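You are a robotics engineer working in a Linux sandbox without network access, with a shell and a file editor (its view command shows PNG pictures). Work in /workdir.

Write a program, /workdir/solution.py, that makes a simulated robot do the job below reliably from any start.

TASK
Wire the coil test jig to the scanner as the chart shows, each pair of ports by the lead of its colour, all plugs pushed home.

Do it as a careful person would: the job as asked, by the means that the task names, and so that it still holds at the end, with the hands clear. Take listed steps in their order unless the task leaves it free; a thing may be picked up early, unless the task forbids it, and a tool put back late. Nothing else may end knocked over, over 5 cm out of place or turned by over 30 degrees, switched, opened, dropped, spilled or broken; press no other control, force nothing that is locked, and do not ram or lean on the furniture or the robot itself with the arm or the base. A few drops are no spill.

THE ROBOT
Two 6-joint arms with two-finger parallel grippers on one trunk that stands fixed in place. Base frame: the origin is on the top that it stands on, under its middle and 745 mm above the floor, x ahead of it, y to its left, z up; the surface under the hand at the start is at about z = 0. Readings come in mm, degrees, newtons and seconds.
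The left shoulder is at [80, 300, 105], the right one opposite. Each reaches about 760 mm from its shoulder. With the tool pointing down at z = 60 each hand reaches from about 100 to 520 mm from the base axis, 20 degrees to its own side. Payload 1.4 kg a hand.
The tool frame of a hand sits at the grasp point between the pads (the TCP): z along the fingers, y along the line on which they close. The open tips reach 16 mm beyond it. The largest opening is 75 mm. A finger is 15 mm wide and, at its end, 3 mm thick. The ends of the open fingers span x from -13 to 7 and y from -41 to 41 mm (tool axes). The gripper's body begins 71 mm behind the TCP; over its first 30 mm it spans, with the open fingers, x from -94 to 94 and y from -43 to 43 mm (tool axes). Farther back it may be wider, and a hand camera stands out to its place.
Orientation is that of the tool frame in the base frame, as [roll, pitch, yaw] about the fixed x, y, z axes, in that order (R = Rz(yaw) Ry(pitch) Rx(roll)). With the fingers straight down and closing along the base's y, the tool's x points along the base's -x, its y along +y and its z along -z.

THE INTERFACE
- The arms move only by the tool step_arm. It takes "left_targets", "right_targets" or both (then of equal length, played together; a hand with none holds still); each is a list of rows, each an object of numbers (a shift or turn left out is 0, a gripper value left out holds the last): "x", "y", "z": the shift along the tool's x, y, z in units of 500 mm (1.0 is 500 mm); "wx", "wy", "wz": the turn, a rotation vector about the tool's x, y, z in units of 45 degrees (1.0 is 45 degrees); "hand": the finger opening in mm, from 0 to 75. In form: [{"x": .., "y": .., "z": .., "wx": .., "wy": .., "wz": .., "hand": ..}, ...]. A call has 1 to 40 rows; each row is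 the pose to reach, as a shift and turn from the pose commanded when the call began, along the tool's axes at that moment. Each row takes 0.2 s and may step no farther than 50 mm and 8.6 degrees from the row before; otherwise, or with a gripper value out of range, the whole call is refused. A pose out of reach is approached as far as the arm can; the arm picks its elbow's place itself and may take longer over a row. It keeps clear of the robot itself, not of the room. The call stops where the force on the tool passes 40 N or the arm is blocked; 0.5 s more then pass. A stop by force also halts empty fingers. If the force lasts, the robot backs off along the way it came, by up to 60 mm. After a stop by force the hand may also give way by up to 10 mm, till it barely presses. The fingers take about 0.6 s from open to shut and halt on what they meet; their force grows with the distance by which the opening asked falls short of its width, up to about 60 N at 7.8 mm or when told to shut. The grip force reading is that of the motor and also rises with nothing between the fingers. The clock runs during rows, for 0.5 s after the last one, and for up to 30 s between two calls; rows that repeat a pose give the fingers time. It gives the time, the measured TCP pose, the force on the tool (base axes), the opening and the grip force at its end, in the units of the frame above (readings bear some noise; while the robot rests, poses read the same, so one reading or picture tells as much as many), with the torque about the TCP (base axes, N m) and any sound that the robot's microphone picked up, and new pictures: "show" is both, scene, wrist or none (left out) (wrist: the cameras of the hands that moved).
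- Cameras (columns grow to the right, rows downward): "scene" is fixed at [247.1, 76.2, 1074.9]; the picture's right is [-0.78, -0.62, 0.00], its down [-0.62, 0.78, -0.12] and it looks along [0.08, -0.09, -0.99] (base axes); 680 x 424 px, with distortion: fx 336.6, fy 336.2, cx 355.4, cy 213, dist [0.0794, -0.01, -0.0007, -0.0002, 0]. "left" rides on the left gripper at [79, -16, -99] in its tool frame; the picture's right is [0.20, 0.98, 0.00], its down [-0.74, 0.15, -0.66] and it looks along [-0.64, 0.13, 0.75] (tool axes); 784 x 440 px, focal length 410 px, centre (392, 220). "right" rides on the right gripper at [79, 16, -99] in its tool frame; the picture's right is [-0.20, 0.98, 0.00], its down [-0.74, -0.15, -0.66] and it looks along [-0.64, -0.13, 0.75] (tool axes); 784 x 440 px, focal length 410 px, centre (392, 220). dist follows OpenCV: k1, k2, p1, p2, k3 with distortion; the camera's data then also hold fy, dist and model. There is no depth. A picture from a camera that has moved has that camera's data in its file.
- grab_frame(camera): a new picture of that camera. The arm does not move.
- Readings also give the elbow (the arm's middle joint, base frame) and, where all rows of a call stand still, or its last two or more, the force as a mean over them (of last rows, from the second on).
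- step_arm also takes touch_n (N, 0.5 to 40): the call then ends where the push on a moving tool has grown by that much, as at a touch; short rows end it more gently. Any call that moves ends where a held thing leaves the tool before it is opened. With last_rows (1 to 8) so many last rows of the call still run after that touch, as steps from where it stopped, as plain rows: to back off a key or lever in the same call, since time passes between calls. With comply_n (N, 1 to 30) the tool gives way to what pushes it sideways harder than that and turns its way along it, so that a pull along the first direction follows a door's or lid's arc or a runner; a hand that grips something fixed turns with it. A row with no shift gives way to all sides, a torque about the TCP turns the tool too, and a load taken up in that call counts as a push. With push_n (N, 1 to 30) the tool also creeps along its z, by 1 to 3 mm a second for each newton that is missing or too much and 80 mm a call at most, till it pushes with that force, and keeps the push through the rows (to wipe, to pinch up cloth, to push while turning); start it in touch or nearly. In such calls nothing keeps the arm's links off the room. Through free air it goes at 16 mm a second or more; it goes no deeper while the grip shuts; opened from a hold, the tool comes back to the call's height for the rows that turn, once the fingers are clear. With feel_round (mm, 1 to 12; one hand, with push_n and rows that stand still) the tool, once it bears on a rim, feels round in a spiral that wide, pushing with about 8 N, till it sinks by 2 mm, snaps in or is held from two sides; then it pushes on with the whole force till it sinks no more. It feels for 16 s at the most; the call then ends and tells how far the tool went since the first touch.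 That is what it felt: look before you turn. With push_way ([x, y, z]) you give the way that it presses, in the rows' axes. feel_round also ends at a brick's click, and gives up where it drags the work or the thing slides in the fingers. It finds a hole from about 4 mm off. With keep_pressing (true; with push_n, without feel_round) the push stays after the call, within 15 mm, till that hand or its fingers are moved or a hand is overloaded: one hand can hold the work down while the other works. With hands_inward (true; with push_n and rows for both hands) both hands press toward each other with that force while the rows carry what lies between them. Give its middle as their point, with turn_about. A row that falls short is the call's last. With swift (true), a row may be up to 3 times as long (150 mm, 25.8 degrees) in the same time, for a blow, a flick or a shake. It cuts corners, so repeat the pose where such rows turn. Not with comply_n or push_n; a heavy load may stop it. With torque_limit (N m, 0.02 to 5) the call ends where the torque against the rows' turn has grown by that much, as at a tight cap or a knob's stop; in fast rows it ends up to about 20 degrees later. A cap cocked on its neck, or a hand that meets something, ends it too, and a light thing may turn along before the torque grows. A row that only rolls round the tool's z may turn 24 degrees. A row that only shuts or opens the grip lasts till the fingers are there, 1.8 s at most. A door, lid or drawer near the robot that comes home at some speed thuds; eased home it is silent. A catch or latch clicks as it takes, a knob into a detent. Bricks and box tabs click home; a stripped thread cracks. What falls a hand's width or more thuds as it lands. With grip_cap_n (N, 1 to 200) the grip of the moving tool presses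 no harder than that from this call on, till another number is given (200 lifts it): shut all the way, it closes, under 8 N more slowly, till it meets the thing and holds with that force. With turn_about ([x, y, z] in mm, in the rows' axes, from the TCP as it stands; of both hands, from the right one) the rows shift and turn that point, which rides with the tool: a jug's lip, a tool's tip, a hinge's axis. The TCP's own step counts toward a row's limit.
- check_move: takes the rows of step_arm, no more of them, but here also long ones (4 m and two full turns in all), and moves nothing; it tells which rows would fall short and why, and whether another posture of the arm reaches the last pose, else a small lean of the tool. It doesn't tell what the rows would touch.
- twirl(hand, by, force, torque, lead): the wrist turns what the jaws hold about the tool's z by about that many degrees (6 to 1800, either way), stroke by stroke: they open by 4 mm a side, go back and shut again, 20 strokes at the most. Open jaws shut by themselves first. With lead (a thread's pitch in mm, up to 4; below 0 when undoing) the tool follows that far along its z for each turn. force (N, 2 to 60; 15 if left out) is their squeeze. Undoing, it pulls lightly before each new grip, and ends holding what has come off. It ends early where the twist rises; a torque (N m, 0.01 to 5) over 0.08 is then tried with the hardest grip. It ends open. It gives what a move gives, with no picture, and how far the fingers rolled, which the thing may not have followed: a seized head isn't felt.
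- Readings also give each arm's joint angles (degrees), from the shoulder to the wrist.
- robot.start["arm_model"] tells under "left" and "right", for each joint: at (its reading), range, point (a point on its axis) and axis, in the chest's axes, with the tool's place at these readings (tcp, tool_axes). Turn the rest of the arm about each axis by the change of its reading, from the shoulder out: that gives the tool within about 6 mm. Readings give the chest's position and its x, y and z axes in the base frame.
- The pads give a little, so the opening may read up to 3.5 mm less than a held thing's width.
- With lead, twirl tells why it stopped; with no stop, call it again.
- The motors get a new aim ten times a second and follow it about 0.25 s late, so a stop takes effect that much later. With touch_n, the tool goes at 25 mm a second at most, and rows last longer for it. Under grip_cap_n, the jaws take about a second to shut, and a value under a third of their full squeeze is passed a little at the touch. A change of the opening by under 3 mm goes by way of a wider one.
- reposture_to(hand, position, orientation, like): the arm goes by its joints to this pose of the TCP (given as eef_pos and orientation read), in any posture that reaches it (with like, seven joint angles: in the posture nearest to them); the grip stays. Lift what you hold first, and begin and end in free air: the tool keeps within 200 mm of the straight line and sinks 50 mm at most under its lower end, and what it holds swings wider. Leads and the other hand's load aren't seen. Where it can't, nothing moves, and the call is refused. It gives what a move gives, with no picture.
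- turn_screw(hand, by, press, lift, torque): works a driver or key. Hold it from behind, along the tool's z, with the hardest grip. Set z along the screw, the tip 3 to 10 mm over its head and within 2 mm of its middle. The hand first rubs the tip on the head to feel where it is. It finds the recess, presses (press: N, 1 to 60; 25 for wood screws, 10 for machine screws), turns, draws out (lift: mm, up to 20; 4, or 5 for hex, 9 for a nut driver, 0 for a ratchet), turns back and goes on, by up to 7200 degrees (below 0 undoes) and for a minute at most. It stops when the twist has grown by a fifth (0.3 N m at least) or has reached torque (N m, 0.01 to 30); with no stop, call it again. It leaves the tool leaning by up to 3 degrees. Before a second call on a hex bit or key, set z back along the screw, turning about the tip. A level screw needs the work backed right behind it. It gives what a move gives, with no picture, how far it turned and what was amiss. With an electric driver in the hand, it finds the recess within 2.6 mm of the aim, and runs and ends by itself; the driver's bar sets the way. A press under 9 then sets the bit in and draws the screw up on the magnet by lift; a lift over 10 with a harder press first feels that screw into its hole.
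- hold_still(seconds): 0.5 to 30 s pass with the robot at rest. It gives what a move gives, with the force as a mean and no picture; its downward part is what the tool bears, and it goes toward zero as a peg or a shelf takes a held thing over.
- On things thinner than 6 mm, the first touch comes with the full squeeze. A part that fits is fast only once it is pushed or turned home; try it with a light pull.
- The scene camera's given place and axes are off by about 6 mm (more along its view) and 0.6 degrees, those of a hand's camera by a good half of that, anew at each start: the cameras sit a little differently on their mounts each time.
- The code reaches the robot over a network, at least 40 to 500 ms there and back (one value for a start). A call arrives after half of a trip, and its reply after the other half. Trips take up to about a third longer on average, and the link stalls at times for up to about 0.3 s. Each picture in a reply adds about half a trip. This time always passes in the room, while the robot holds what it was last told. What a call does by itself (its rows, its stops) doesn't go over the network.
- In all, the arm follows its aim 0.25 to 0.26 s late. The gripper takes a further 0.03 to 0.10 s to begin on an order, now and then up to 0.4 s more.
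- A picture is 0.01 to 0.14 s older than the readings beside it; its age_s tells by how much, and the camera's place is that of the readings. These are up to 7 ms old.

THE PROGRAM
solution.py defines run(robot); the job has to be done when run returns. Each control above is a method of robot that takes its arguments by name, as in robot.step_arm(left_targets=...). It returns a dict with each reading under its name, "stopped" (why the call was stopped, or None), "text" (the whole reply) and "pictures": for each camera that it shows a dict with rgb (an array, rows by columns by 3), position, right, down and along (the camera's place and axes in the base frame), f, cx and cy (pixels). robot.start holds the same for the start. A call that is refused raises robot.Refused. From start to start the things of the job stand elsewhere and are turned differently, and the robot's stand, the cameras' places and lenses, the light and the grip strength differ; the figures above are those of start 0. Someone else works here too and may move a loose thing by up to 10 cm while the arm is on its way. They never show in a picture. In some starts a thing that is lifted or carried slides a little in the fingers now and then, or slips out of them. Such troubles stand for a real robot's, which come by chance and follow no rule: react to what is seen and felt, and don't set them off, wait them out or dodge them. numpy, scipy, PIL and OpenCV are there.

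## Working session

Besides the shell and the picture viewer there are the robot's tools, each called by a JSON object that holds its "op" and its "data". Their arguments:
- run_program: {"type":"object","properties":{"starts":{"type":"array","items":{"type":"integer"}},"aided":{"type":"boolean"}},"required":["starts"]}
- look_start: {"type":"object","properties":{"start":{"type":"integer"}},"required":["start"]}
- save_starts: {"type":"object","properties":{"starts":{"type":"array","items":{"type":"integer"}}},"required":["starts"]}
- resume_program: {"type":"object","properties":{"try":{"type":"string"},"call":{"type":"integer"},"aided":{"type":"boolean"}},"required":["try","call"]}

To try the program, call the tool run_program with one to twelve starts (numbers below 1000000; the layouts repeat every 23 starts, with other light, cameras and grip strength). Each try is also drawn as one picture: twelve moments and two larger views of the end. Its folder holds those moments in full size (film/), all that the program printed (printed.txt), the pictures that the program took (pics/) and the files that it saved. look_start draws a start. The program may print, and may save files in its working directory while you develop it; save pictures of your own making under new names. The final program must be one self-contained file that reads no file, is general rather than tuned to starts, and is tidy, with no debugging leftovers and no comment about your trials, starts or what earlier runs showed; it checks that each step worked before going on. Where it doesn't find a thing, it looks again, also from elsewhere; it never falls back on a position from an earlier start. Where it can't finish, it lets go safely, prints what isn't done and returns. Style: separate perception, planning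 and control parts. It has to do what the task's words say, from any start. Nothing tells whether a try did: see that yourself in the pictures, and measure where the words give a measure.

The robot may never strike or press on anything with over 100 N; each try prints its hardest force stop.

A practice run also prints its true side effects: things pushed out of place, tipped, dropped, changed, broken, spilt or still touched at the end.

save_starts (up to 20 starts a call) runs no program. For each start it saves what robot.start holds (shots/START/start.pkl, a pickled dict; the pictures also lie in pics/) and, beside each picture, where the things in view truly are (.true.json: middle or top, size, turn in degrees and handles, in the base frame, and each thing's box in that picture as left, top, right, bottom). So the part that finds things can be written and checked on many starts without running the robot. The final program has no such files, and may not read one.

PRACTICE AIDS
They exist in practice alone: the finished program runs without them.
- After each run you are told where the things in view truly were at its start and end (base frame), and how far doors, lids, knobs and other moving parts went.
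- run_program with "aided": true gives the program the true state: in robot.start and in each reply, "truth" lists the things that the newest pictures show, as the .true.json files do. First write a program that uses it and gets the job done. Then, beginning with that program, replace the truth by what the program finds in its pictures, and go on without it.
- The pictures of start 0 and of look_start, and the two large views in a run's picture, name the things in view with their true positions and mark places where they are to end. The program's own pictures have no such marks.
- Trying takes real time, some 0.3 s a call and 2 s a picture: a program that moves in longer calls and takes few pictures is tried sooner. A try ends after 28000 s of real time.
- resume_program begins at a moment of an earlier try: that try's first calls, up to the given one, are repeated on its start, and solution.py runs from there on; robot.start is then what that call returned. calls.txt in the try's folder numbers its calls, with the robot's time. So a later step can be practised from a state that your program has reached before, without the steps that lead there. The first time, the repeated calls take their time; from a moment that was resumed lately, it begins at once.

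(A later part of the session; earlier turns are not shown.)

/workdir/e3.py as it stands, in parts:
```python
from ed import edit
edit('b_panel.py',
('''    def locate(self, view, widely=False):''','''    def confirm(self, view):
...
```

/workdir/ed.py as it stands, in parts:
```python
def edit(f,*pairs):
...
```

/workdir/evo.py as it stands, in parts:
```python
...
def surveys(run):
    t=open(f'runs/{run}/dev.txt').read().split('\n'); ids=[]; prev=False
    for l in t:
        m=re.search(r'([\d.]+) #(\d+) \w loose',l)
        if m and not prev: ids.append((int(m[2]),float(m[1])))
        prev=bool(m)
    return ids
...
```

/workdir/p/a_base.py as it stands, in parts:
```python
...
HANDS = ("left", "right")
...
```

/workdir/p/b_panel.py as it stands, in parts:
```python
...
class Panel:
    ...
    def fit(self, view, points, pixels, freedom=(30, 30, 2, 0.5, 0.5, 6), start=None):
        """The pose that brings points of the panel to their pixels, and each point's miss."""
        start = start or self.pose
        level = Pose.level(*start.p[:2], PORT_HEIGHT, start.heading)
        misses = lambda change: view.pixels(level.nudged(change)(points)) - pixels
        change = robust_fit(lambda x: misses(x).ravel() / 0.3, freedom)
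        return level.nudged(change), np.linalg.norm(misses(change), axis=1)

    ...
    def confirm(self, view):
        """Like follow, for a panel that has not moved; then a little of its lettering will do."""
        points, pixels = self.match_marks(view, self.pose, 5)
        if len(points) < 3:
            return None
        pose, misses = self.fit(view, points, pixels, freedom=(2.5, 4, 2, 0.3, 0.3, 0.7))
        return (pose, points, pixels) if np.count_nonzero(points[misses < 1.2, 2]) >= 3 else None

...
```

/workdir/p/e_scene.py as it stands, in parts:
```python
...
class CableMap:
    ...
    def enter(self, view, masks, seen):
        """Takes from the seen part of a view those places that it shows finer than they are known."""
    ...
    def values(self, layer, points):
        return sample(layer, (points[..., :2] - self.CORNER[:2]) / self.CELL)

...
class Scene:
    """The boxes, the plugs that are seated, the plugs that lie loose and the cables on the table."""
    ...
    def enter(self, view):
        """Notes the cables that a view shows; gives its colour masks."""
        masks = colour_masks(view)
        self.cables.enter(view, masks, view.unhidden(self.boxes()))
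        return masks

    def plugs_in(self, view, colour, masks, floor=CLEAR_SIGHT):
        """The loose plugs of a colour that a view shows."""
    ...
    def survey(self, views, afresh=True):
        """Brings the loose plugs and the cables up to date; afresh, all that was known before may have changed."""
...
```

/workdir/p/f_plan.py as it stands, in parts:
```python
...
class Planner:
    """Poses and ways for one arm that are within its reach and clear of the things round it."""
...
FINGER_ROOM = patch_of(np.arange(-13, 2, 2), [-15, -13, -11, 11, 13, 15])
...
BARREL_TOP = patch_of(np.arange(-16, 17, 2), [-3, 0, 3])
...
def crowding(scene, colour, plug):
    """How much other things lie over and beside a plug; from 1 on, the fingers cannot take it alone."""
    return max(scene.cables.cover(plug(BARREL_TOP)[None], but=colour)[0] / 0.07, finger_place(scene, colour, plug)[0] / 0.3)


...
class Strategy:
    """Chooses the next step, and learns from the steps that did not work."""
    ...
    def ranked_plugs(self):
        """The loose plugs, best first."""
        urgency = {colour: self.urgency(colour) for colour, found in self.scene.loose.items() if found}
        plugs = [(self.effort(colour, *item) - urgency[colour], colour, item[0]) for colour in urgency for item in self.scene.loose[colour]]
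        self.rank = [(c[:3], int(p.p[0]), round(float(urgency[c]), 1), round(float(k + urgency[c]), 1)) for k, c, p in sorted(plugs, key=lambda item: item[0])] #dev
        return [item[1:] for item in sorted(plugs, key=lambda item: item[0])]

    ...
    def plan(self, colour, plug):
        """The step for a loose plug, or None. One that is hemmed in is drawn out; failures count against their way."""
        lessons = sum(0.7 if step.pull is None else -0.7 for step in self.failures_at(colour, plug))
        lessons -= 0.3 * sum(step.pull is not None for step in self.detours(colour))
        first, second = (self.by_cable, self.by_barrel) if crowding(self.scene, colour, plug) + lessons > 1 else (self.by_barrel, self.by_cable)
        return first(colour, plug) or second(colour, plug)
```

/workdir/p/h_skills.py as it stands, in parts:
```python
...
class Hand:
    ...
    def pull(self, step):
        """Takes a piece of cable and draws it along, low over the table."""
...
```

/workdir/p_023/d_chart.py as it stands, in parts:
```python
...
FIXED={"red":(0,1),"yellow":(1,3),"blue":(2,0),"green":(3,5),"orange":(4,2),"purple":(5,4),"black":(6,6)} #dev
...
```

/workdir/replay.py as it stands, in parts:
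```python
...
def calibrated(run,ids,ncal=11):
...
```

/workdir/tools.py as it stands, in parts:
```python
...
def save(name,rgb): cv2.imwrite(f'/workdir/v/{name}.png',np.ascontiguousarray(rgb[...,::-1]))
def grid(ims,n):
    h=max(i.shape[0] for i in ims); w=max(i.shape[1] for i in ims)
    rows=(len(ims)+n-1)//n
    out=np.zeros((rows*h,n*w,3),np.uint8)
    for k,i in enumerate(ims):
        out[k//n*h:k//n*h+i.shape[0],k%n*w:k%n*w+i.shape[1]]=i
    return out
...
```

```bash
cd /workdir; export OMP_NUM_THREADS=1; python - <<'EOF'
from ed import edit
edit('b_panel.py',('''        if len(points) < 3:
            return None
        pose, misses = self.fit(view, points, pixels, freedom=(2.5''','''        if len(points) < 2:
            return None
        pose, misses = self.fit(view, points, pixels, freedom=(2.5'''),('points[misses < 1.2, 2]) >= 3 else','points[misses < 1.2, 2]) >= 2 else'))
EOF
cat > offplan.py <<'EOF'
"""offplan.py RUN:index ... : ranks and plans at a survey"""
from evo import *
from i_job import *
import types,time
def setup(run,n,extra=()):
    i,t=surveys(run)[n]; ids=[i-1,i]+([i-3,i-2] if n==0 else [])+list(extra)
    V,M,P,L=calibrated(run,ids); sc=Scene(); sc.panels=P; sc.wiring={c:{'jig':a,'scanner':b} for c,(a,b) in FIXED.items()}
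    for l in open(f'runs/{run}/dev.txt'):
        w=l.split()
        if 'SEATED' in l and float(w[0])<t: sc.seated.add((w[4],w[5]))
    if n==0: sc.survey([v for k,v in V.items() if k[0] in (i-3,i-2)])
    sc.survey([v for k,v in V.items() if k[0] in (i-1,i)])
    pl={h:Planner(types.SimpleNamespace(hand=h,model=M[h]),sc) for h in HANDS}
    return sc,Strategy(pl,sc),V
def show(st): return 'NONE' if st is None else f"{st.hand[0]} {st.box or ''} {'stage %d,%d,%d'%(*st.stage.p[:2],st.stage.heading) if st.stage else ''} {'' if st.pull is None else 'pull %d,%d by %d,%d'%(*st.taken.p[:2],*st.pull[:2])} op {st.opening}"
if __name__=='__main__':
  for a in sys.argv[1:]:
    run,n=a.split(':'); sc,S,V=setup(run,int(n)); t=time.time(); R=S.ranked_plugs(); print('==',a,'%.1fs'%(time.time()-t),S.rank)
    for c,p in R[:int(os.environ.get('N',4))]:
        print('   ',c,p.p[:2].round(),round(p.heading),'crowd %.2f'%crowding(sc,c,p),show(S.plan(c,p)))
EOF
python offplan.py 024_start1:0 024_start3:0 024_start12:0 024_start16:0 024_start16:3 024_start16:9 021_start8:0; ls runs | grep -v 024 | tr '\n' ' '
```

```text
== 024_start1:0 1.2s [('gre', 358, 6.0, 1.7), ('gre', 387, 6.0, 2.3), ('yel', 371, 4.0, 0.8), ('pur', 312, 3.4, 0.6), ('pur', 336, 3.4, 0.7), ('yel', 398, 4.0, 1.4), ('bla', 292, 3.2, 0.7), ('red', 255, 3.1, 0.6), ('red', 283, 3.1, 0.6), ('bla', 264, 3.2, 0.9), ('ora', 239, 2.7, 0.5), ('ora', 267, 2.7, 0.5), ('blu', 153, 1.8, 0.4), ('blu', 179, 1.8, 0.4)]
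    green [359. -20.] -108 crowd 1.51 l   pull 373,16 by -3,89 op 19.0
    green [388. -26.] -105 crowd 1.44 l  stage 220,-60,-100  op 24.0
    yellow [ 372. -219.] 109 crowd 0.09 r scanner   op 24.0
    purple [313.  88.] -87 crowd 0.03 l jig   op 24.0
== 024_start3:0 1.2s [('red', 377, 6.3, 0.8), ('red', 402, 6.3, 1.3), ('gre', 340, 5.0, 0.7), ('gre', 369, 5.0, 0.9), ('yel', 369, 3.7, 0.7), ('yel', 345, 3.7, 0.8), ('pur', 303, 3.3, 0.6), ('pur', 329, 3.3, 0.9), ('blu', 227, 2.6, 0.5), ('bla', 194, 2.5, 0.4), ('bla', 219, 2.5, 0.4), ('blu', 259, 2.6, 0.5), ('ora', 142, 1.6, 1.3), ('ora', 160, 1.6, 1.3)]
    red [377. -57.] 80 crowd 0.02 r scanner   op 24.0
    red [402. -59.] 85 crowd 0.02 l  stage 340,-40,75  op 24.0
    green [341.  29.] -89 crowd 0.13 l jig   op 24.0
    green [369.  29.] -89 crowd 0.29 l jig   op 24.0
== 024_start12:0 1.2s [('red', 349, 4.5, 0.8), ('red', 375, 4.5, 0.9), ('gre', 372, 4.0, 0.9), ('yel', 370, 3.7, 0.7), ('pur', 317, 3.5, 0.6), ('pur', 345, 3.5, 0.8), ('gre', 401, 4.0, 1.5), ('bla', 232, 2.9, 0.5), ('bla', 258, 2.9, 0.5), ('ora', 258, 2.9, 0.5), ('ora', 287, 2.9, 0.6), ('blu', 247, 2.5, 0.5), ('yel', 349, 3.7, 2.1), ('blu', 222, 2.5, 1.0)]
    red [350. 110.] 82 crowd 0.21 r scanner   op 24.0
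    red [376. 105.] 82 crowd 0.27 r scanner   op 24.0
    green [373. 240.] -89 crowd 0.28 l jig   op 24.0
    yellow [371. -81.] 62 crowd 0.00 r scanner   op 24.0
== 024_start16:0 1.3s [('gre', 368, 5.2, 0.8), ('gre', 396, 5.2, 0.9), ('yel', 400, 4.3, 0.9), ('bla', 350, 4.0, 0.7), ('bla', 373, 4.0, 0.7), ('yel', 428, 4.3, 1.5), ('pur', 407, 4.1, 1.6), ('red', 307, 3.1, 0.7), ('red', 281, 3.1, 0.7), ('pur', 379, 4.1, 1.8), ('ora', 280, 2.8, 0.6), ('ora', 252, 2.8, 0.6), ('blu', 184, 2.1, 0.4), ('blu', 206, 2.1, 0.5)]
    green [368. 105.] -86 crowd 0.23 l jig   op 24.0
    green [397. 106.] -85 crowd 0.26 l jig   op 24.0
    yellow [ 400. -157.] 89 crowd 0.21 r scanner   op 24.0
    black [351. -49.] 55 crowd 0.00 r scanner   op 24.0
== 024_start16:3 0.7s [('pur', 320, 6.1, 0.7), ('pur', 408, 6.1, 1.4), ('yel', 350, 3.5, 1.0), ('ora', 280, 2.8, 0.6), ('ora', 252, 2.8, 0.6), ('red', 307, 3.1, 1.1), ('blu', 184, 2.1, 0.4), ('blu', 206, 2.1, 0.5), ('red', 286, 3.1, 1.9)]
    purple [320. 151.] -90 crowd 0.17 l jig   op 24.0
    purple [409. 179.] -73 crowd 0.19 l   pull 399,217 by -55,70 op 19.0
    yellow [ 350. -248.] 75 crowd 0.58 r scanner   op 20.0
    orange [280. 244.] -84 crowd 0.00 l jig   op 24.0
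== 024_start16:9 0.3s [('ora', 253, 2.7, 0.8), ('ora', 266, 2.7, 0.8), ('red', 300, 3.0, 2.9)]
    orange [254. 239.] -95 crowd 0.58 l jig   op 20.0
    orange [267. 241.] -86 crowd 0.60 l jig   op 20.0
    red [300.  20.] -156 crowd 4.16 l   pull 332,67 by -32,115 op 19.0
== 021_start8:0 1.4s [('red', 288, 5.0, 0.7), ('red', 313, 5.0, 0.8), ('gre', 332, 4.1, 1.0), ('pur', 299, 3.3, 0.8), ('gre', 361, 4.1, 1.7), ('pur', 327, 3.3, 1.1), ('yel', 328, 3.5, 1.5), ('ora', 210, 2.4, 0.4), ('ora', 238, 2.4, 0.6), ('bla', 174, 2.3, 0.9), ('bla', 202, 2.3, 0.9), ('yel', 354, 3.5, 2.2), ('blu', 134, 1.3, 0.3), ('blu', 105, 1.3, 0.3)]
    red [ 288. -148.] 114 crowd 0.15 r scanner   op 24.0
    red [ 314. -136.] 113 crowd 0.25 r scanner   op 24.0
    green [333. -25.] -77 crowd 0.71 l jig   op 24.0
    purple [299.  53.] -91 crowd 0.40 l jig   op 24.0
003_start0 004_start1 005_start4 006_start4 007_start4 008_start4 009_start4 010_start4 011_start4 012_start4 013_start4 014_start4 015_start0 015_start1 015_start10 015_start12 015_start14 015_start16 015_start19 015_start2 015_start21 015_start3 015_start5 015_start7 016_start0 016_start10 016_start16 016_start2 017_start0 017_start12 017_start2 017_start21 018_start0 018_start12 018_start2 018_start21 019_start0 019_start12 019_start2 019_start21 020_start12 020_start16 020_start3 020_start8 021_start12 021_start16 021_start3 021_start8 022_start1 022_start12 022_start16 022_start3 023_start1 023_start12 023_start16 023_start3 
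```

```bash
cd /workdir; export OMP_NUM_THREADS=1; cat > t31.py <<'EOF'
from offplan import *
def crowd_why(sc,c,p):
    return {k[:3]:(round(float(sc.cables.values(l,p(BARREL_TOP)[None]).mean()),2),round(float(sc.cables.values(l,p(FINGER_ROOM)[None]).mean()),2)) for k,l in sc.cables.layers.items() if max(sc.cables.values(l,p(BARREL_TOP)[None]).mean(),sc.cables.values(l,p(FINGER_ROOM)[None]).mean())>.02}
ims=[]
for run,call,h,c in (('024_start3',15,'right','red'),('024_start12',501,'right','black'),('024_start3',400,'right','blue'),('024_start3',414,'left','blue'),('024_start3',439,'right','black'),('024_start3',470,'right','black')):
    n=max(k for k,(i,t) in enumerate(surveys(run)) if i<call)
    sc,S,V=setup(run,n,[call]); v=V[call,h]; found=sc.plugs_in(v,c,sc.enter(v))
    for p,s in found: print(run,call,p.p.round(),round(s,2),round(crowding(sc,c,p),2),crowd_why(sc,c,p),show(S.plan(c,p)))
    ims.append(cv2.resize(up(v.rgb),None,fx=.8,fy=.8))
save('a',grid(ims,3))
EOF
python t31.py
```

```text
024_start3 15 [401. -58.   6.] 0.95 0.17 {'red': (0.99, 0.0)} l  stage 340,-40,75  op 24.0
024_start3 15 [373. -54.   6.] 0.93 0.0 {'red': (1.0, 0.0)} r scanner   op 24.0
024_start12 501 [ 207. -112.    6.] 0.88 0.0 {'bla': (0.87, 0.0)} r scanner   op 24.0
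024_start3 400 [347. -53.   6.] 0.93 0.79 {'red': (0.0, 0.3), 'blu': (0.99, 0.0)} l scanner   op 20.0
024_start3 414 [311. -24.   6.] 0.94 0.0 {'blu': (0.99, 0.0)} l scanner   op 24.0
024_start3 439 [ 197. -139.    6.] 0.75 0.57 {'bla': (1.0, 0.5)} r  stage 200,-80,75  op 20.0
024_start3 439 [ 209. -129.    6.] 0.75 0.57 {'bla': (1.0, 0.5)} r scanner   op 20.0
024_start3 470 [ 334. -271.    6.] 0.67 0.57 {'bla': (1.0, 0.47)} r  stage 220,-120,75  op 20.0
```

View /workdir/v/a.png

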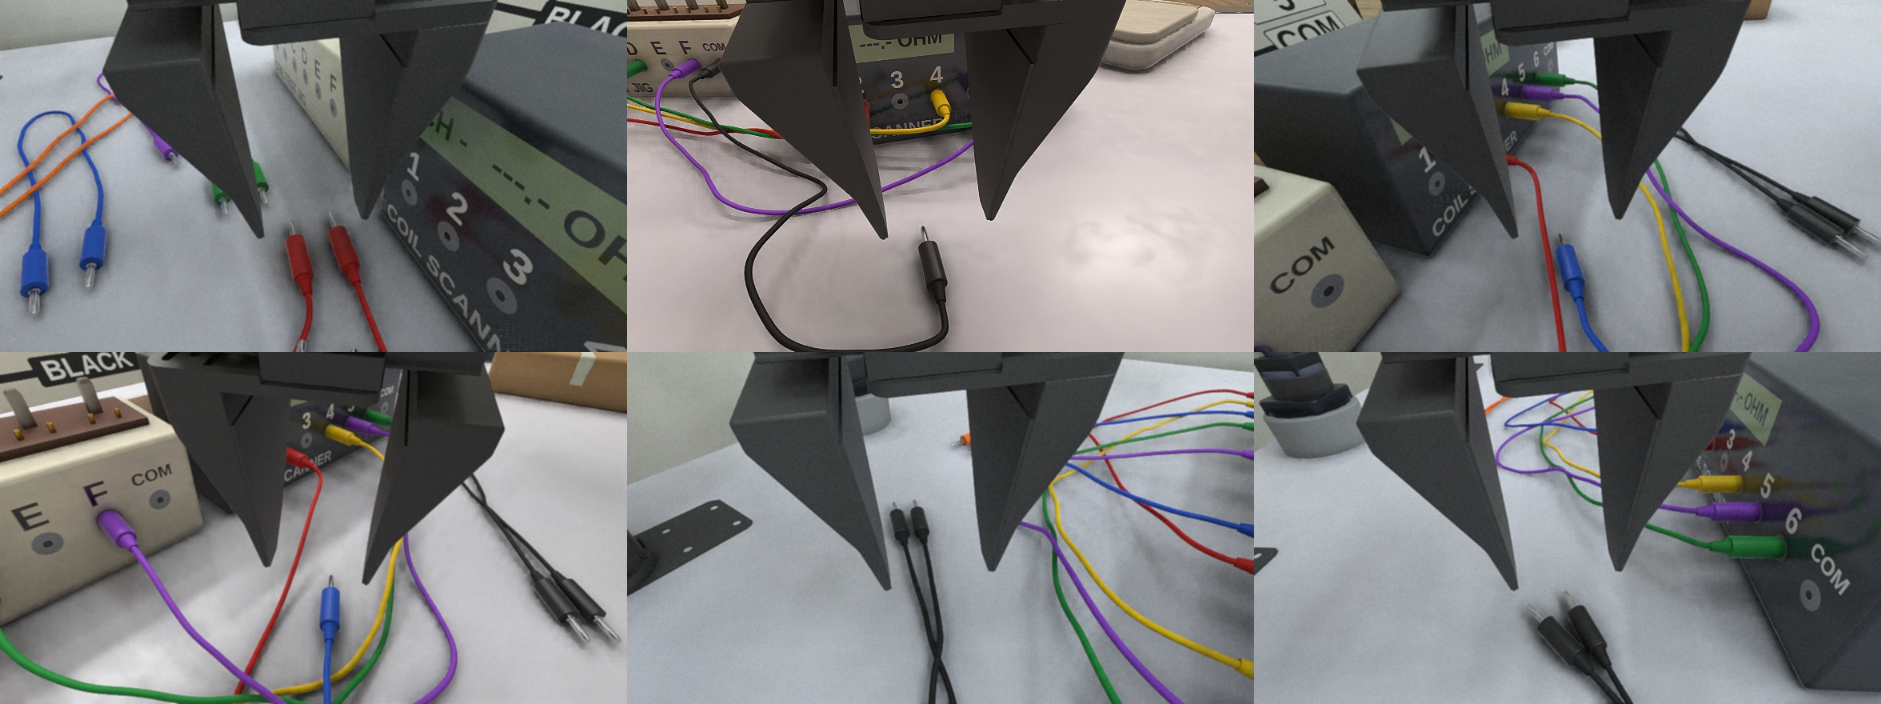

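```bash
cd /workdir && ls && wc -l p/*.py && cat build.py
```

```text
an.py
base0.py
build.py
cal.pkl
cams4.pkl
catchstat.py
dev.py
e1.py
e2.py
e3.py
ed.py
ev.sh
evo.py
g0.py
g1.py
g2.py
g3.py
g4.py
held.pkl
k0.py
k1.py
k2.py
k3.py
lint.py
o1.txt
o2.txt
offplan.py
old_j_exp.py
p
p_018
p_019
p_020
p_021
p_023
pics
pv.py
replay.py
runs
shots
sight.pkl
solution.py
src
start0
t1.py
t10.py
t11.py
t12.py
t13.py
t14.py
t15.py
t16.py
t17.py
t18.py
t19.py
t2.py
t3.py
t30.py
t31.py
t4.py
t5.py
t6.py
t7.py
t8.py
t9.py
tools.py
tr.py
tx.py
u1.py
u2.py
u3.py
u4.py
u5.py
u6.py
u7.py
v
w1.py
w10.py
w11.py
w12.py
w13.py
w14.py
w15.py
w16.py
w17.py
w18.py
w19.py
w2.py
w20.py
w21.py
w3.py
w4.py
w5.py
w6.py
w7.py
w8.py
w9.py
x1.py
x2.py
x3.py
x4.py
x5.py
x6.py
x7.py
   226 p/a_base.py
   334 p/b_panel.py
   186 p/c_plugs.py
    72 p/d_chart.py
   160 p/e_scene.py
   355 p/f_plan.py
   185 p/g_control.py
   474 p/h_skills.py
   214 p/i_job.py
  2206 total
import sys,glob,re
dev='dev' in sys.argv
out=[]
for f in sorted(glob.glob('/workdir/p/?_*.py')):
    for l in open(f):
        if re.match(r'from [a-z]_\w+ import \*',l): continue
        if l.rstrip().endswith('#dev') and not dev: continue
        out.append(l)
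s=''.join(out)
s=re.sub(r'\n{4,}','\n\n\n',s); s=re.sub(r'\n\n\n+(    )',r'\n\n\1',s)
for a in sys.argv[1:]:
    if '=' in a: s+=a+'\n'
open('/workdir/solution.py','w').write(s); compile(s,'solution.py','exec'); print(len(s.splitlines()),'lines')
```

```bash
cd /workdir && cat p/i_job.py
```

```text
from h_skills import *


# ---------------------------------------------------------------------------------------------
# The job
# ---------------------------------------------------------------------------------------------

Look = collections.namedtuple("Look", "x y z heading tilt roll opening", defaults=(0, 0))
"""A pose of the left hand; the right hand takes its mirror image."""

REST = Look(280, 300, 155, -90, 5, opening=75)
CALIBRATION_LOOKS = [REST, Look(230, 200, 150, -60, 0, opening=75), Look(250, 200, 150, 0, 0), Look(290, 160, 190, 0, 35),
                     Look(280, 170, 170, -12, 24), Look(300, 300, 190, -35, 35), Look(320, 140, 160, 20, 35), Look(320, 190, 170, 0, 35, -25)]
MORE_PANEL_LOOKS = [Look(290, 160, 190, -15, 35), Look(260, 150, 170, 10, 24), Look(270, 220, 180, -28, 28), Look(270, 260, 180, 10, 28),
                    Look(240, 140, 170, -20, 22)]
CHART_LOOKS = [Look(330, 170, 280, -15, 60), Look(320, 170, 255, 0, 52), Look(290, 160, 200, -20, 36), Look(330, 170, 240, 18, 48),
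               Look(300, 200, 230, -38, 45)]
SURVEY_LOOKS = [Look(280, 235, 158, -90, 0), REST]
OUTER_LOOKS = [Look(260, 310, 155, 70, -5, opening=75), Look(260, 310, 155, 70, -5)]
TABLE_LOOKS = [Look(310, 380, 150, -65, 0), OUTER_LOOKS[0], Look(330, 160, 140, -90, 0, opening=75), Look(200, 160, 140, -90, 0, opening=75),
               Look(250, 200, 150, 0, 0), Look(200, 130, 150, -20, 0, opening=75), Look(300, 300, 150, 20, 0, opening=75)]


class Job:
    def __init__(self, robot):
        self.scene = Scene()
        self.arms = [Arm(robot, hand) for hand in HANDS]
        left, right = [Hand(arm, self.scene) for arm in self.arms]
        left.partner, right.partner = right, left
        self.hands = {"left": left, "right": right}
        self.planners = {name: hand.planner for name, hand in self.hands.items()}
        self.strategy = Strategy(self.planners, self.scene)

    def say(self, *a): max(self.hands.values(), key=lambda w: w.arm.clock).say(*a) #dev

    def aims_for(self, look, planner):
        arm, side = planner.arm, SIDE[planner.arm.hand]
        goal = planner.lowered(Pose((look.x, side * look.y, look.z), tool_axes(side * look.heading, look.tilt, side * look.roll)))
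        if np.linalg.norm(arm.tool.p - goal.p) > 12 or np.linalg.norm(turn_vector(goal.R.T @ arm.tool.R)) > 6:
            with contextlib.suppress(Trouble):
                return arm.aims_for(planner.route(goal))
            self.say("!! no way to look", arm.hand, look) #dev
        return [arm.q + arm.lead(np.zeros(6))] * 3

    def look(self, look):
        """Brings both hands to a look and gives their views."""
        for _ in range(3):
            with contextlib.suppress(FellShort):
                play({planner.arm: self.aims_for(look, planner) for planner in self.planners.values()}, look.opening, look=True)
                break
        return [arm.view() for arm in self.arms]

    def looks(self, looks):
        return [view for look in looks for view in self.look(look)]

    def find_boxes(self):
        """Finds both boxes and calibrates the arms on them; gives the views that were taken."""
        views = self.looks(CALIBRATION_LOOKS)
        for look in MORE_PANEL_LOOKS + [None]:
            discover_panels(self.scene.panels, views[4:])
            if len(self.scene.panels) == 2 and calibrate(self.scene.panels, views):
                self.say("panels", [(n, p.pose.p.round(0), round(p.pose.heading, 1)) for n, p in self.scene.panels.items()], len(views)) #dev
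                return views
            views += self.look(look) if look else []
        raise Trouble("the jig and the scanner were not both found")

    def read_chart(self, views):
        chart = Chart(self.scene.panels)
        for look in CHART_LOOKS + [None]:
            for view in views:
                chart.read(view)
            if chart.wiring():
                self.say("chart", all((w["jig"], w["scanner"]) == FIXED[c] for c, w in chart.wiring().items())) #dev
                return chart.wiring()
            views = self.look(look) if look else []
        raise Trouble("the chart could not be read")

    def prepare(self):
        for arm in self.arms:
            arm.take_up()
        self.scene.wiring = self.read_chart(self.find_boxes()[6:])
        self.scene.survey(self.looks(OUTER_LOOKS))

    def next_plug(self):
        """Looks over the table, from further places while plugs are missing, for a plug that something can be done with."""
        self.scene.survey(self.looks(SURVEY_LOOKS))
        for count, look in enumerate(TABLE_LOOKS + [None]):
            self.say("loose", ' '.join(c[:3] + ''.join('(%d,%d,%d;%.2f)' % (*p.p[:2], p.heading, s) for p, s in f) for c, f in self.scene.loose.items() if f), "missing", self.scene.missing()) #dev
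            if not look or not any(count < 1 or len(self.scene.open_ends(colour)) == 1 for colour in self.scene.missing()):
                for colour, plug in self.strategy.ranked_plugs():
                    step = self.strategy.plan(colour, plug)
                    if step:
                        self.say("rank", self.strategy.rank[:6]) #dev
                        return plug, step
                    self.say("no plan", colour, plug.p) #dev
            if look:
                self.scene.survey(self.look(look), afresh=False)
        return None

    def deal_with(self, plug, step):
        """Has a hand look closely at a plug and plans anew, then plugs it in or brings it to a better place."""
        colour = step.colour
        try:
            for looked in (False, True):
                hand = self.hands[step.hand]
                for seen in self.strategy.by_effort(colour, hand.inspect(colour, plug), plug):
                    better = self.strategy.plan(colour, seen)
                    if better:
                        plug, step = seen, better
                        break
                if step.hand == hand.arm.hand or looked:
                    break
                hand.make_way(plug)
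            self.say("step", step.hand, colour, plug.p, plug.heading, step.box, step.stage and (step.stage.p[:2], round(step.stage.heading)), None if step.pull is None else ("PULL", step.taken.p[:2].round(), step.pull[:2].round()), "crowd", crowding(self.scene, colour, plug), step.grip.p, step.opening) #dev
            self.carry_out(step)
        except NotThere:
            self.say("TROUBLE not there", colour, plug.p) #dev
            self.scene.phantoms.append((colour, plug.p))
        except Trouble as trouble:
            self.say("TROUBLE", trouble) #dev
            self.strategy.failed.append((step, plug.p))
            self.strategy.uncaught += [colour] * isinstance(trouble, NotCaught)
            self.clear_hands()

    def clear_hands(self):
        for hand in self.hands.values():
            hand.put_back()

    def carry_out(self, step):
        hand = self.hands[step.hand]
        self.strategy.steps.append(step)
        if step.pull is not None:
            return hand.pull(step)
        hand.pick(step)
        if step.stage:
            return hand.lay(step.stage @ hand.held.inv())
        if not self.strategy.two_handed(step.colour):
            return self.plug_in(hand, step.box)
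        Catch(hand.partner, hand.hoist(step.taken([-110, 0, 0]))).run()
        self.spread_lead(hand, step.box)
        for each in (hand, hand.partner):
            self.plug_in(each, self.scene.box_beside(each.arm.hand))

    def spread_lead(self, first, box):
        """Brings a lead that both hands hold down before the boxes, one plug above its port of a box, and finds the boxes again."""
        side, first.origin = SIDE[first.arm.hand], None
        first.go(first.planner.aloft(260, 230 * side, 330))
        across = max(side * self.scene.home(first.colour, box).p[1], -50)
        for x, tilt in ((305, 35), (255, 22)):
            go_together({hand: hand.planner.lowered(Pose((x, side * (across - aside), 180), tool_axes(0, tilt)))
                         for hand, aside in ((first, 0), (first.partner, 300))})
            if all([self.finds_box(hand) for hand in self.hands.values()]):
                break

    def finds_box(self, hand):
        """Checks what a hand holds; tells whether its camera shows the box on its side."""
        view = hand.arm.view()
        hand.check_hold()
        hand.check_alone(view)
        panel = self.scene.panels[self.scene.box_beside(hand.arm.hand)]; before = panel.pose #dev
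        found = self.scene.panels[self.scene.box_beside(hand.arm.hand)].locate(view, widely=True)
        hand.say("spread", found, before.inv()(panel.pose.p)) #dev
        return found

    def plug_in(self, hand, box):
        Insertion(hand, box).run()
        self.say("SEATED", hand.colour, box) #dev

    def wire(self):
        for _ in range(70):
            if len(self.scene.seated) == 2 * len(self.scene.wiring):
                break
            if max(a.clock for a in self.arms) > LIMIT: break #dev
            try:
                found = self.next_plug()
                if found:
                    self.deal_with(*found)
                elif self.scene.phantoms:
                    self.scene.phantoms.clear()
                else:
                    break
            except Trouble as trouble:
                self.say("TROUBLE outer", trouble) #dev
                self.clear_hands()

    def review(self, box):
        """The leads whose plugs are seen home in a box."""
        panel, found = self.scene.panels[box], set()
        hand = next(hand for name, hand in self.hands.items() if self.scene.box_beside(name) == box)
        for back, aside, height, tilt in ((120, 51, 95, 5), (120, -51, 95, 5), (130, 0, 110, 10), (120, 85, 95, 5), (120, -85, 95, 5)):
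            if all(colour in found for colour, end in self.scene.seated if end == box):
                break
            with contextlib.suppress(Trouble):
                hand.go(hand.planner.lowered(panel.pose @ Pose((-back, aside, height), tool_axes(0, tilt))), 0, look=True)
                view = hand.arm.view()
                if panel.locate(view, widely=True):
                    found |= self.scene.seen_home(view, box)
                self.say("review", box, found) #dev
        return found


def run(robot):
    import sys; sys.path.insert(0, '/workdir/src'); from rec import Rec; robot = Rec(robot); out, sys.stdout = sys.stdout, open('dev.txt', 'w', buffering=1) #dev
    job, seen = Job(robot), {}
    try:
        job.prepare()
        job.wire()
        seen = {box: job.review(box) for box in BOX_HEIGHT}
        job.look(REST)
    except Trouble as trouble:
        print("Stopped:", trouble)
    sys.stdout = out; print('troubles', len(job.strategy.failed)) #dev
    print("seated", len(job.scene.seated), "seen", sum(map(len, seen.values())), "at", max(a.clock for a in job.arms))
LIMIT = 400 #dev
```

```bash
cd /workdir && python build.py dev LIMIT=1700 && python lint.py; cat p/a_base.py p/e_scene.py
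```

```text
2199 lines
unknown attrs {'step_arm', 'grab_frame', 'Refused', 'hold_still', 'reposture_to'}
unused ['GLIMPSE']
"""Wires the coil test jig to the scanner as the wiring chart shows.

Parts: geometry, perception, planning, control and the job. Lengths are in mm, angles in
degrees and forces in N; places are in the base frame unless a name says otherwise.
"""
import collections
import contextlib
import itertools

import cv2
import numpy as np
from scipy.optimize import linear_sum_assignment
from scipy.spatial.transform import Rotation

cv2.setNumThreads(1)

HANDS = ("left", "right")
SIDE = {"left": 1, "right": -1}

# A plug, along its axis from the middle of the barrel toward the pin.
BARREL_RADIUS, BARREL_HALF = 6.2, 14.5
CONE_END, PIN_END = -24.5, 31.5
CABLE_RADIUS, CABLE_LENGTH = 2.0, 480.0

# A front panel. Its frame lies in the middle port, with x into the box and z up.
PORT_HEIGHT, PORT_PITCH, PORT_COUNT = 42.0, 34.0, 7
PORTS = np.array([[0.0, PORT_PITCH * (3 - k), 0.0] for k in range(PORT_COUNT)])
LABEL_RISE = 19.5
BOX_HALF_WIDTH, BOX_DEPTH = 130.0, 105.0
BOX_HEIGHT = {"jig": 88.0, "scanner": 115.0}

# The gripper, in its tool frame. The toe is the corner of the fingertip that the camera sees.
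TOE = np.array([7.0, 0.0, 15.0])
FINGER_SECTIONS = [(15, -4, 3), (-3, -19, 7), (-22, -38, 13), (-36, -56, 19), (-45, -75, 24), (-49, -94, 26), (-71, -94, 26)]
"""Sections of a finger: z, the x of its front edge and its thickness. The rear edge is straight."""


class Trouble(Exception):
    """A step did not work; the job may try it again in another way."""


class FellShort(Trouble):
    """An arm did not get to where it was sent."""


class Bumped(Trouble):
    """A move was stopped by the force on the tool."""


class NotThere(Trouble):
    """A closer look shows no plug where one was seen."""


class NotCaught(Trouble):
    """The plug at the lower end of a hanging lead could not be taken."""


# ---------------------------------------------------------------------------------------------
# Geometry
# ---------------------------------------------------------------------------------------------

UP = np.array([0.0, 0.0, 1.0])


def unit(vector):
    return np.asarray(vector, float) / np.linalg.norm(vector)


def turn(vector):
    return Rotation.from_rotvec(vector, degrees=True).as_matrix()


def turn_vector(matrix):
    return Rotation.from_matrix(matrix).as_rotvec(degrees=True)


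def wrap(angle):
    return (angle + 180) % 360 - 180


def heading_of(direction):
    return np.degrees(np.arctan2(direction[1], direction[0]))


def tool_axes(heading, tilt, roll=0.0):
    """Fingers tilted forward from straight down, facing a heading and rolled about it."""
    return Rotation.from_euler("ZXY", [heading, roll, 180 - tilt], degrees=True).as_matrix()


def robust_fit(misses, spread, start=None, rounds=4, outlier=2.0):
    """Parameters, expected within a spread of zero, that make the misses (in units of their noise) small."""
    spread = np.asarray(spread, float)
    x = np.zeros(len(spread)) if start is None else start / spread
    for _ in range(rounds):
        now = misses(x * spread)
        J = np.column_stack([(misses((x + nudge) * spread) - now) / 1e-4 for nudge in np.eye(len(x)) * 1e-4])
        weights = np.ones(len(now))
        for _ in range(6):
            step = np.linalg.solve(J.T * weights @ J + np.eye(len(x)), -J.T * weights @ now - x)
            weights = 1 / (1 + ((now + J @ step) / outlier) ** 2)
        x = x + step
    return x * spread


class Pose:
    """A rigid frame: origin p and axes R (columns). Calling it maps points out of the frame."""

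    def __init__(self, p=(0, 0, 0), R=None):
        self.p = np.array(p, float)
        self.R = np.eye(3) if R is None else np.array(R, float)

    @staticmethod
    def level(x, y, z, heading):
        return Pose((x, y, z), turn([0, 0, heading]))

    @staticmethod
    def placing(own_point, at, R):
        """The frame with axes R that has one of its own points at a given place."""
        return Pose(np.asarray(at, float) - R @ own_point, R)

    @property
    def heading(self):
        return heading_of(self.R[:, 0])

    def __matmul__(self, other):
        return Pose(self.p + self.R @ other.p, self.R @ other.R)

    def __call__(self, points):
        return np.asarray(points, float) @ self.R.T + self.p

    def inv(self):
        return Pose(-self.R.T @ self.p, self.R.T)

    def shifted(self, by):
        return Pose(self.p + by, self.R)

    def nudged(self, change):
        """Shifted and turned by six numbers, along and about its own axes."""
        return self @ Pose(change[:3], turn(change[3:]))

    def steps_to(self, other, length, angle):
        """Evenly spaced poses up to the other one, at most so far apart."""
        shift, swing = other.p - self.p, turn_vector(self.R.T @ other.R)
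        count = int(np.ceil(max(np.linalg.norm(shift) / length, np.linalg.norm(swing) / angle, 1e-6)))
        shares = np.arange(1, count + 1) / count
        return [Pose(self.p + s * shift, self.R @ R) for s, R in zip(shares, turn(np.outer(shares, swing)))]


class Chain:
    """Kinematics of one arm, from the model that the robot reports."""

    def __init__(self, model, chest):
        self.used = [j for j, axis in enumerate(model["axis"]) if np.any(axis)]
        self.at, self.limits, points, axes = (np.array(model[key], float)[self.used] for key in ("at", "range", "point", "axis"))
        self.axes = axes / np.linalg.norm(axes, axis=1, keepdims=True)
        self.points = points + chest
        self.tool = Pose(np.add(model["tcp"], chest), Rotation.from_matrix(np.transpose(model["tool_axes"])).as_matrix())

    def frames(self, q):
        """The tool's pose, each joint's axis and a point on each axis."""
        R, p = np.eye(3), np.zeros(3)
        axes, points = np.empty((6, 3)), np.empty((6, 3))
        for j, swing in enumerate(turn(self.axes * (q - self.at)[:, None])):
            axes[j], points[j] = R @ self.axes[j], R @ self.points[j] + p
            R = R @ swing
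            p = points[j] - R @ self.points[j]
        return Pose(p, R) @ self.tool, axes, points

    def forward(self, q):
        return self.frames(q)[0]

    def jacobian(self, q, own_point=(0, 0, 0)):
        """Shift of a point of the tool, and the tool's turn, for each degree of each joint."""
        tool, axes, points = self.frames(q)
        return np.vstack([np.radians(np.cross(axes, tool(own_point) - points)).T, axes.T])

    def inverse(self, pose, seed):
        """Joint angles for a pose, or None where there are none near the seed."""
        q = np.array(seed, float)
        for _ in range(25):
            now, axes, points = self.frames(q)
            miss = np.r_[pose.p - now.p, 3 * turn_vector(pose.R @ now.R.T)]
            if np.abs(miss).max() < 0.01:
                return q
            J = np.vstack([np.radians(np.cross(axes, now.p - points)).T, 3 * axes.T])
            step = np.linalg.solve(J.T @ J + 1e-3 * np.eye(6), J.T @ miss)
            q += step / max(1.0, np.abs(step).max() / 30)
        return None

    def margin(self, q):
        """How far the joints are from their limits."""
        return -np.inf if q is None else min((q - self.limits[:, 0]).min(), (self.limits[:, 1] - q).min())


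class ArmModel:
    """Where hand and camera truly are: the chain with calibrated joint offsets, joint gains and camera mount."""

    SPREAD = np.repeat([2.2, 0.02, 2.2, 0.25], [6, 6, 3, 3])
    MID_POSTURE = np.array([0, 10, 95, 50, 90, 0])

    def __init__(self, chain, mount):
        self.chain, self.given_mount = chain, mount
        self.set_errors(np.zeros(len(self.SPREAD)))

    def set_errors(self, errors):
        self.errors, self.gains, self.mount = errors, 1 + errors[6:12], self.given_mount.nudged(errors[12:])
        self.offsets = errors[:6] - errors[6:12] * self.MID_POSTURE

    def tool(self, q):
        return self.chain.forward(q * self.gains + self.offsets)

    def joints(self, tool, seed):
        q = self.chain.inverse(tool, seed * self.gains + self.offsets)
        return None if q is None else (q - self.offsets) / self.gains


def finger_solids(opening):
    """Corners of the convex parts of both fingers in the tool frame, from the tips up."""
    fingers = [finger_corners(opening, side) for side in (1, -1)]
    return [np.vstack(finger[k:k + 2]) for k in range(len(FINGER_SECTIONS) - 1) for finger in fingers]


def finger_corners(opening, side):
    """Corners of one finger in the tool frame, section by section."""
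    return np.array([[[x, side * (opening / 2 + y), z] for x in (TOE[0], front) for y in (0, thickness)]
                     for z, front, thickness in FINGER_SECTIONS])
from d_chart import *


# ---------------------------------------------------------------------------------------------
# Perception: what is known of the table
# ---------------------------------------------------------------------------------------------

CLEAR_SIGHT, GLIMPSE = 0.55, 0.25
"""The least scores of a plug that is plainly seen, and of one that may lie under cables."""


def patch_of(along, across):
    return np.array([[x, y, 0.0] for x in along for y in across])


class CableMap:
    """For each lead's colour, how surely it covers each place on the table."""

    CORNER, CELL, SIZE = np.array([0.0, -520.0, CABLE_RADIUS]), 1.5, (380, 694)
    STEP, BENDS = 5.0, np.array([0, -7, 7, -16, 16, -28, 28])

    def __init__(self):
        self.layers = {colour: np.full(self.SIZE[::-1], 0.1, np.float32) for colour in COLOURS}
        self.age()

    def age(self):
        """Lets any new view take the place of what is known."""
        self.grain = np.full(self.SIZE[::-1], 1300.0)

    def enter(self, view, masks, seen):
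        """Takes from the seen part of a view those places that it shows finer than they are known."""
        flat = lambda image: view.sheet(image, self.CORNER, [self.CELL, 0, 0], [0, self.CELL, 0], self.SIZE)
        rows, columns = np.mgrid[:self.SIZE[1], :self.SIZE[0]] * self.CELL
        x, y, height = view.camera.p - self.CORNER
        grain = ((columns - x) ** 2 + (rows - y) ** 2) / height + height
        finer = (flat(seen) > 0.99) & (grain < self.grain)
        self.grain[finer] = grain[finer]
        for colour, mask in masks.items():
            self.layers[colour][finer] = flat(mask if colour != "black" else mask ** 3)[finer]

    def values(self, layer, points):
        return sample(layer, (points[..., :2] - self.CORNER[:2]) / self.CELL)

    def others(self, but=None):
        return np.max([layer for colour, layer in self.layers.items() if colour != but], axis=0)

    def cover(self, points, but=None):
        """How much of some places on the table is covered by leads, from 0 to 1."""
        return self.values(self.others(but), points).mean(axis=-1)

    def trace(self, colour, plug, length=300):
        """The course of a cable from its plug on, as far as it can be followed: a pose at every step."""
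        barrels = cv2.morphologyEx(self.layers[colour], cv2.MORPH_OPEN, np.ones((5, 5), np.uint8))
        own = cv2.GaussianBlur(self.layers[colour] - 0.55 * barrels, (0, 0), 0.7)
        gain = np.maximum(own, 0.5 * cv2.dilate(self.others(colour), np.ones((2, 2), np.uint8))) - 0.55
        paths = np.array([[[*plug([CONE_END, across, 0])[:2], plug.heading + 180, 0]] for across in (-2, 0, 2)])
        for _ in range(int(length / self.STEP)):
            paths = np.repeat(paths, len(self.BENDS), axis=0)
            bends, last = np.resize(self.BENDS, len(paths)), paths[:, -1]
            headings = last[:, 2] + bends
            strides = self.STEP * np.c_[np.cos(np.radians(headings)), np.sin(np.radians(headings))]
            gains = self.values(gain, last[:, None, :2] + strides[:, None] * [[0.5], [1]]).mean(axis=1)
            ends = np.c_[last[:, :2] + strides, headings, last[:, 3] + gains - (bends / 70) ** 2]
            order = np.argsort(-ends[:, 3])
            unlike = np.unique(np.round(ends[order, :3] / [2.5, 2.5, 15]), axis=0, return_index=True)[1]
            kept = order[np.sort(unlike)[:250]]
            paths = np.concatenate([paths[kept], ends[kept, None]], axis=1)
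        path = paths[paths[:, :, 3].max(axis=1).argmax()]
        return [Pose.level(x, y, self.CORNER[2], heading) for x, y, heading, _ in path[:path[:, 3].argmax() + 1]]


class Scene:
    """The boxes, the plugs that are seated, the plugs that lie loose and the cables on the table."""

    def __init__(self):
        self.panels, self.wiring, self.cables = {}, {}, CableMap()
        self.seated, self.phantoms = set(), []
        self.loose = {colour: [] for colour in COLOURS}

    def open_ends(self, colour):
        return [box for box in BOX_HEIGHT if (colour, box) not in self.seated]

    def box_beside(self, hand):
        return max(self.panels, key=lambda box: SIDE[hand] * self.panels[box].pose.p[1])

    def home(self, colour, box):
        """The pose of a plug that is pushed home in the port that the chart gives it."""
        return self.panels[box].pose @ Pose(PORTS[self.wiring[colour][box]] - [BARREL_HALF, 0, 0])

    def tether(self, colour, point):
        """How far a point is from the seated plug of a lead, if it has one."""
        tails = [self.home(colour, box)([CONE_END, 0, 0]) for box in BOX_HEIGHT if (colour, box) in self.seated]
        return np.linalg.norm(point - tails[0]) if tails else 0.0

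    def free_table(self, points):
        """Which points lie within the work area and clear of the boxes and the robot's feet."""
        x, y, _ = points.T
        free = (x > 20) & (x < 500) & (np.abs(y) < 480) & (np.hypot(x, y) > 52) & ((x > 102) | (np.abs(y) < 190))
        for panel in self.panels.values():
            depth, across, _ = panel.pose.inv()(points).T
            free &= (depth < -2) | (np.abs(across) > BOX_HALF_WIDTH + 2)
        return free

    def under_roof(self, points):
        """How far points lie within the strip of table that the seated plugs and their cables come to roof over."""
        x, y, _ = np.vstack([panel.pose(PORTS) for panel in self.panels.values()]).T
        return np.min([points[:, 0] - x.mean() + 130, points[:, 1] - y.min() + 40, y.max() + 40 - points[:, 1]], axis=0)

    def boxes(self):
        return [panel.corners() for panel in self.panels.values()]

    def enter(self, view):
        """Notes the cables that a view shows; gives its colour masks."""
        masks = colour_masks(view)
        self.cables.enter(view, masks, view.unhidden(self.boxes()))
        return masks

    def plugs_in(self, view, colour, masks, floor=CLEAR_SIGHT):
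        """The loose plugs of a colour that a view shows."""
        seated = [self.home(colour, box) for box in BOX_HEIGHT if (colour, box) in self.seated]
        boxes = self.boxes() if colour == "black" else []

        def allowed(points):
            rays = points - view.camera.p
            rays /= np.linalg.norm(rays, axis=1, keepdims=True)
            off_seated = [np.linalg.norm(np.cross(rays, plug.p - view.camera.p), axis=1) > 24 for plug in seated]
            return np.all([self.free_table(points), *off_seated], axis=0)

        return find_plugs(view, masks[colour], view.unhidden(boxes) * (1 - covered_by_others(masks, colour)), allowed, floor)

    def survey(self, views, afresh=True):
        """Brings the loose plugs and the cables up to date; afresh, all that was known before may have changed."""
        found = {colour: [] if afresh else self.loose[colour] for colour in COLOURS}
        if afresh:
            self.cables.age()
        for view in views:
            masks = self.enter(view)
            for colour in filter(self.open_ends, self.wiring):
                plugs = self.plugs_in(view, colour, masks)
                found[colour] += [(plug, score - np.linalg.norm(plug.p - view.camera.p) / 5000) for plug, score in plugs]
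        for colour, plugs in found.items():
            phantoms = [place for other, place in self.phantoms if other == colour]
            real = [item for item in plugs if all(np.linalg.norm(item[0].p - place) > 15 for place in phantoms)]
            self.loose[colour] = distinct(real)[:len(self.open_ends(colour))]

    def missing(self):
        """The unfinished leads of which no loose plug is found."""
        return [colour for colour in self.wiring if self.open_ends(colour) and not self.loose[colour]]

    def seen_home(self, view, box):
        """The leads whose plugs a view shows pushed home in a box."""
        masks, seen, found = colour_masks(view), view.unhidden(), set()
        for colour in self.wiring:
            home = self.home(colour, box)
            plug, fits = fit_plug(view, masks[colour], home, [4, 1, 1, 0.01, 1, 1])
            pixels = view.pixels(plug_points(home.p, home.R[:, 0], view.camera.p, PLUG_BODY))
            if sample(seen, pixels).min() > 0.9: print("     home", box, colour, "fill %.2f fits %.2f" % (sample(masks[colour], pixels).mean(), fits.mean()), home.inv()(plug.p).round(1)) #dev
            if sample(masks[colour] * seen, pixels).mean() > 0.6 and home.inv()(plug.p)[0] > -4:
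                found.add(colour)
        return found
```

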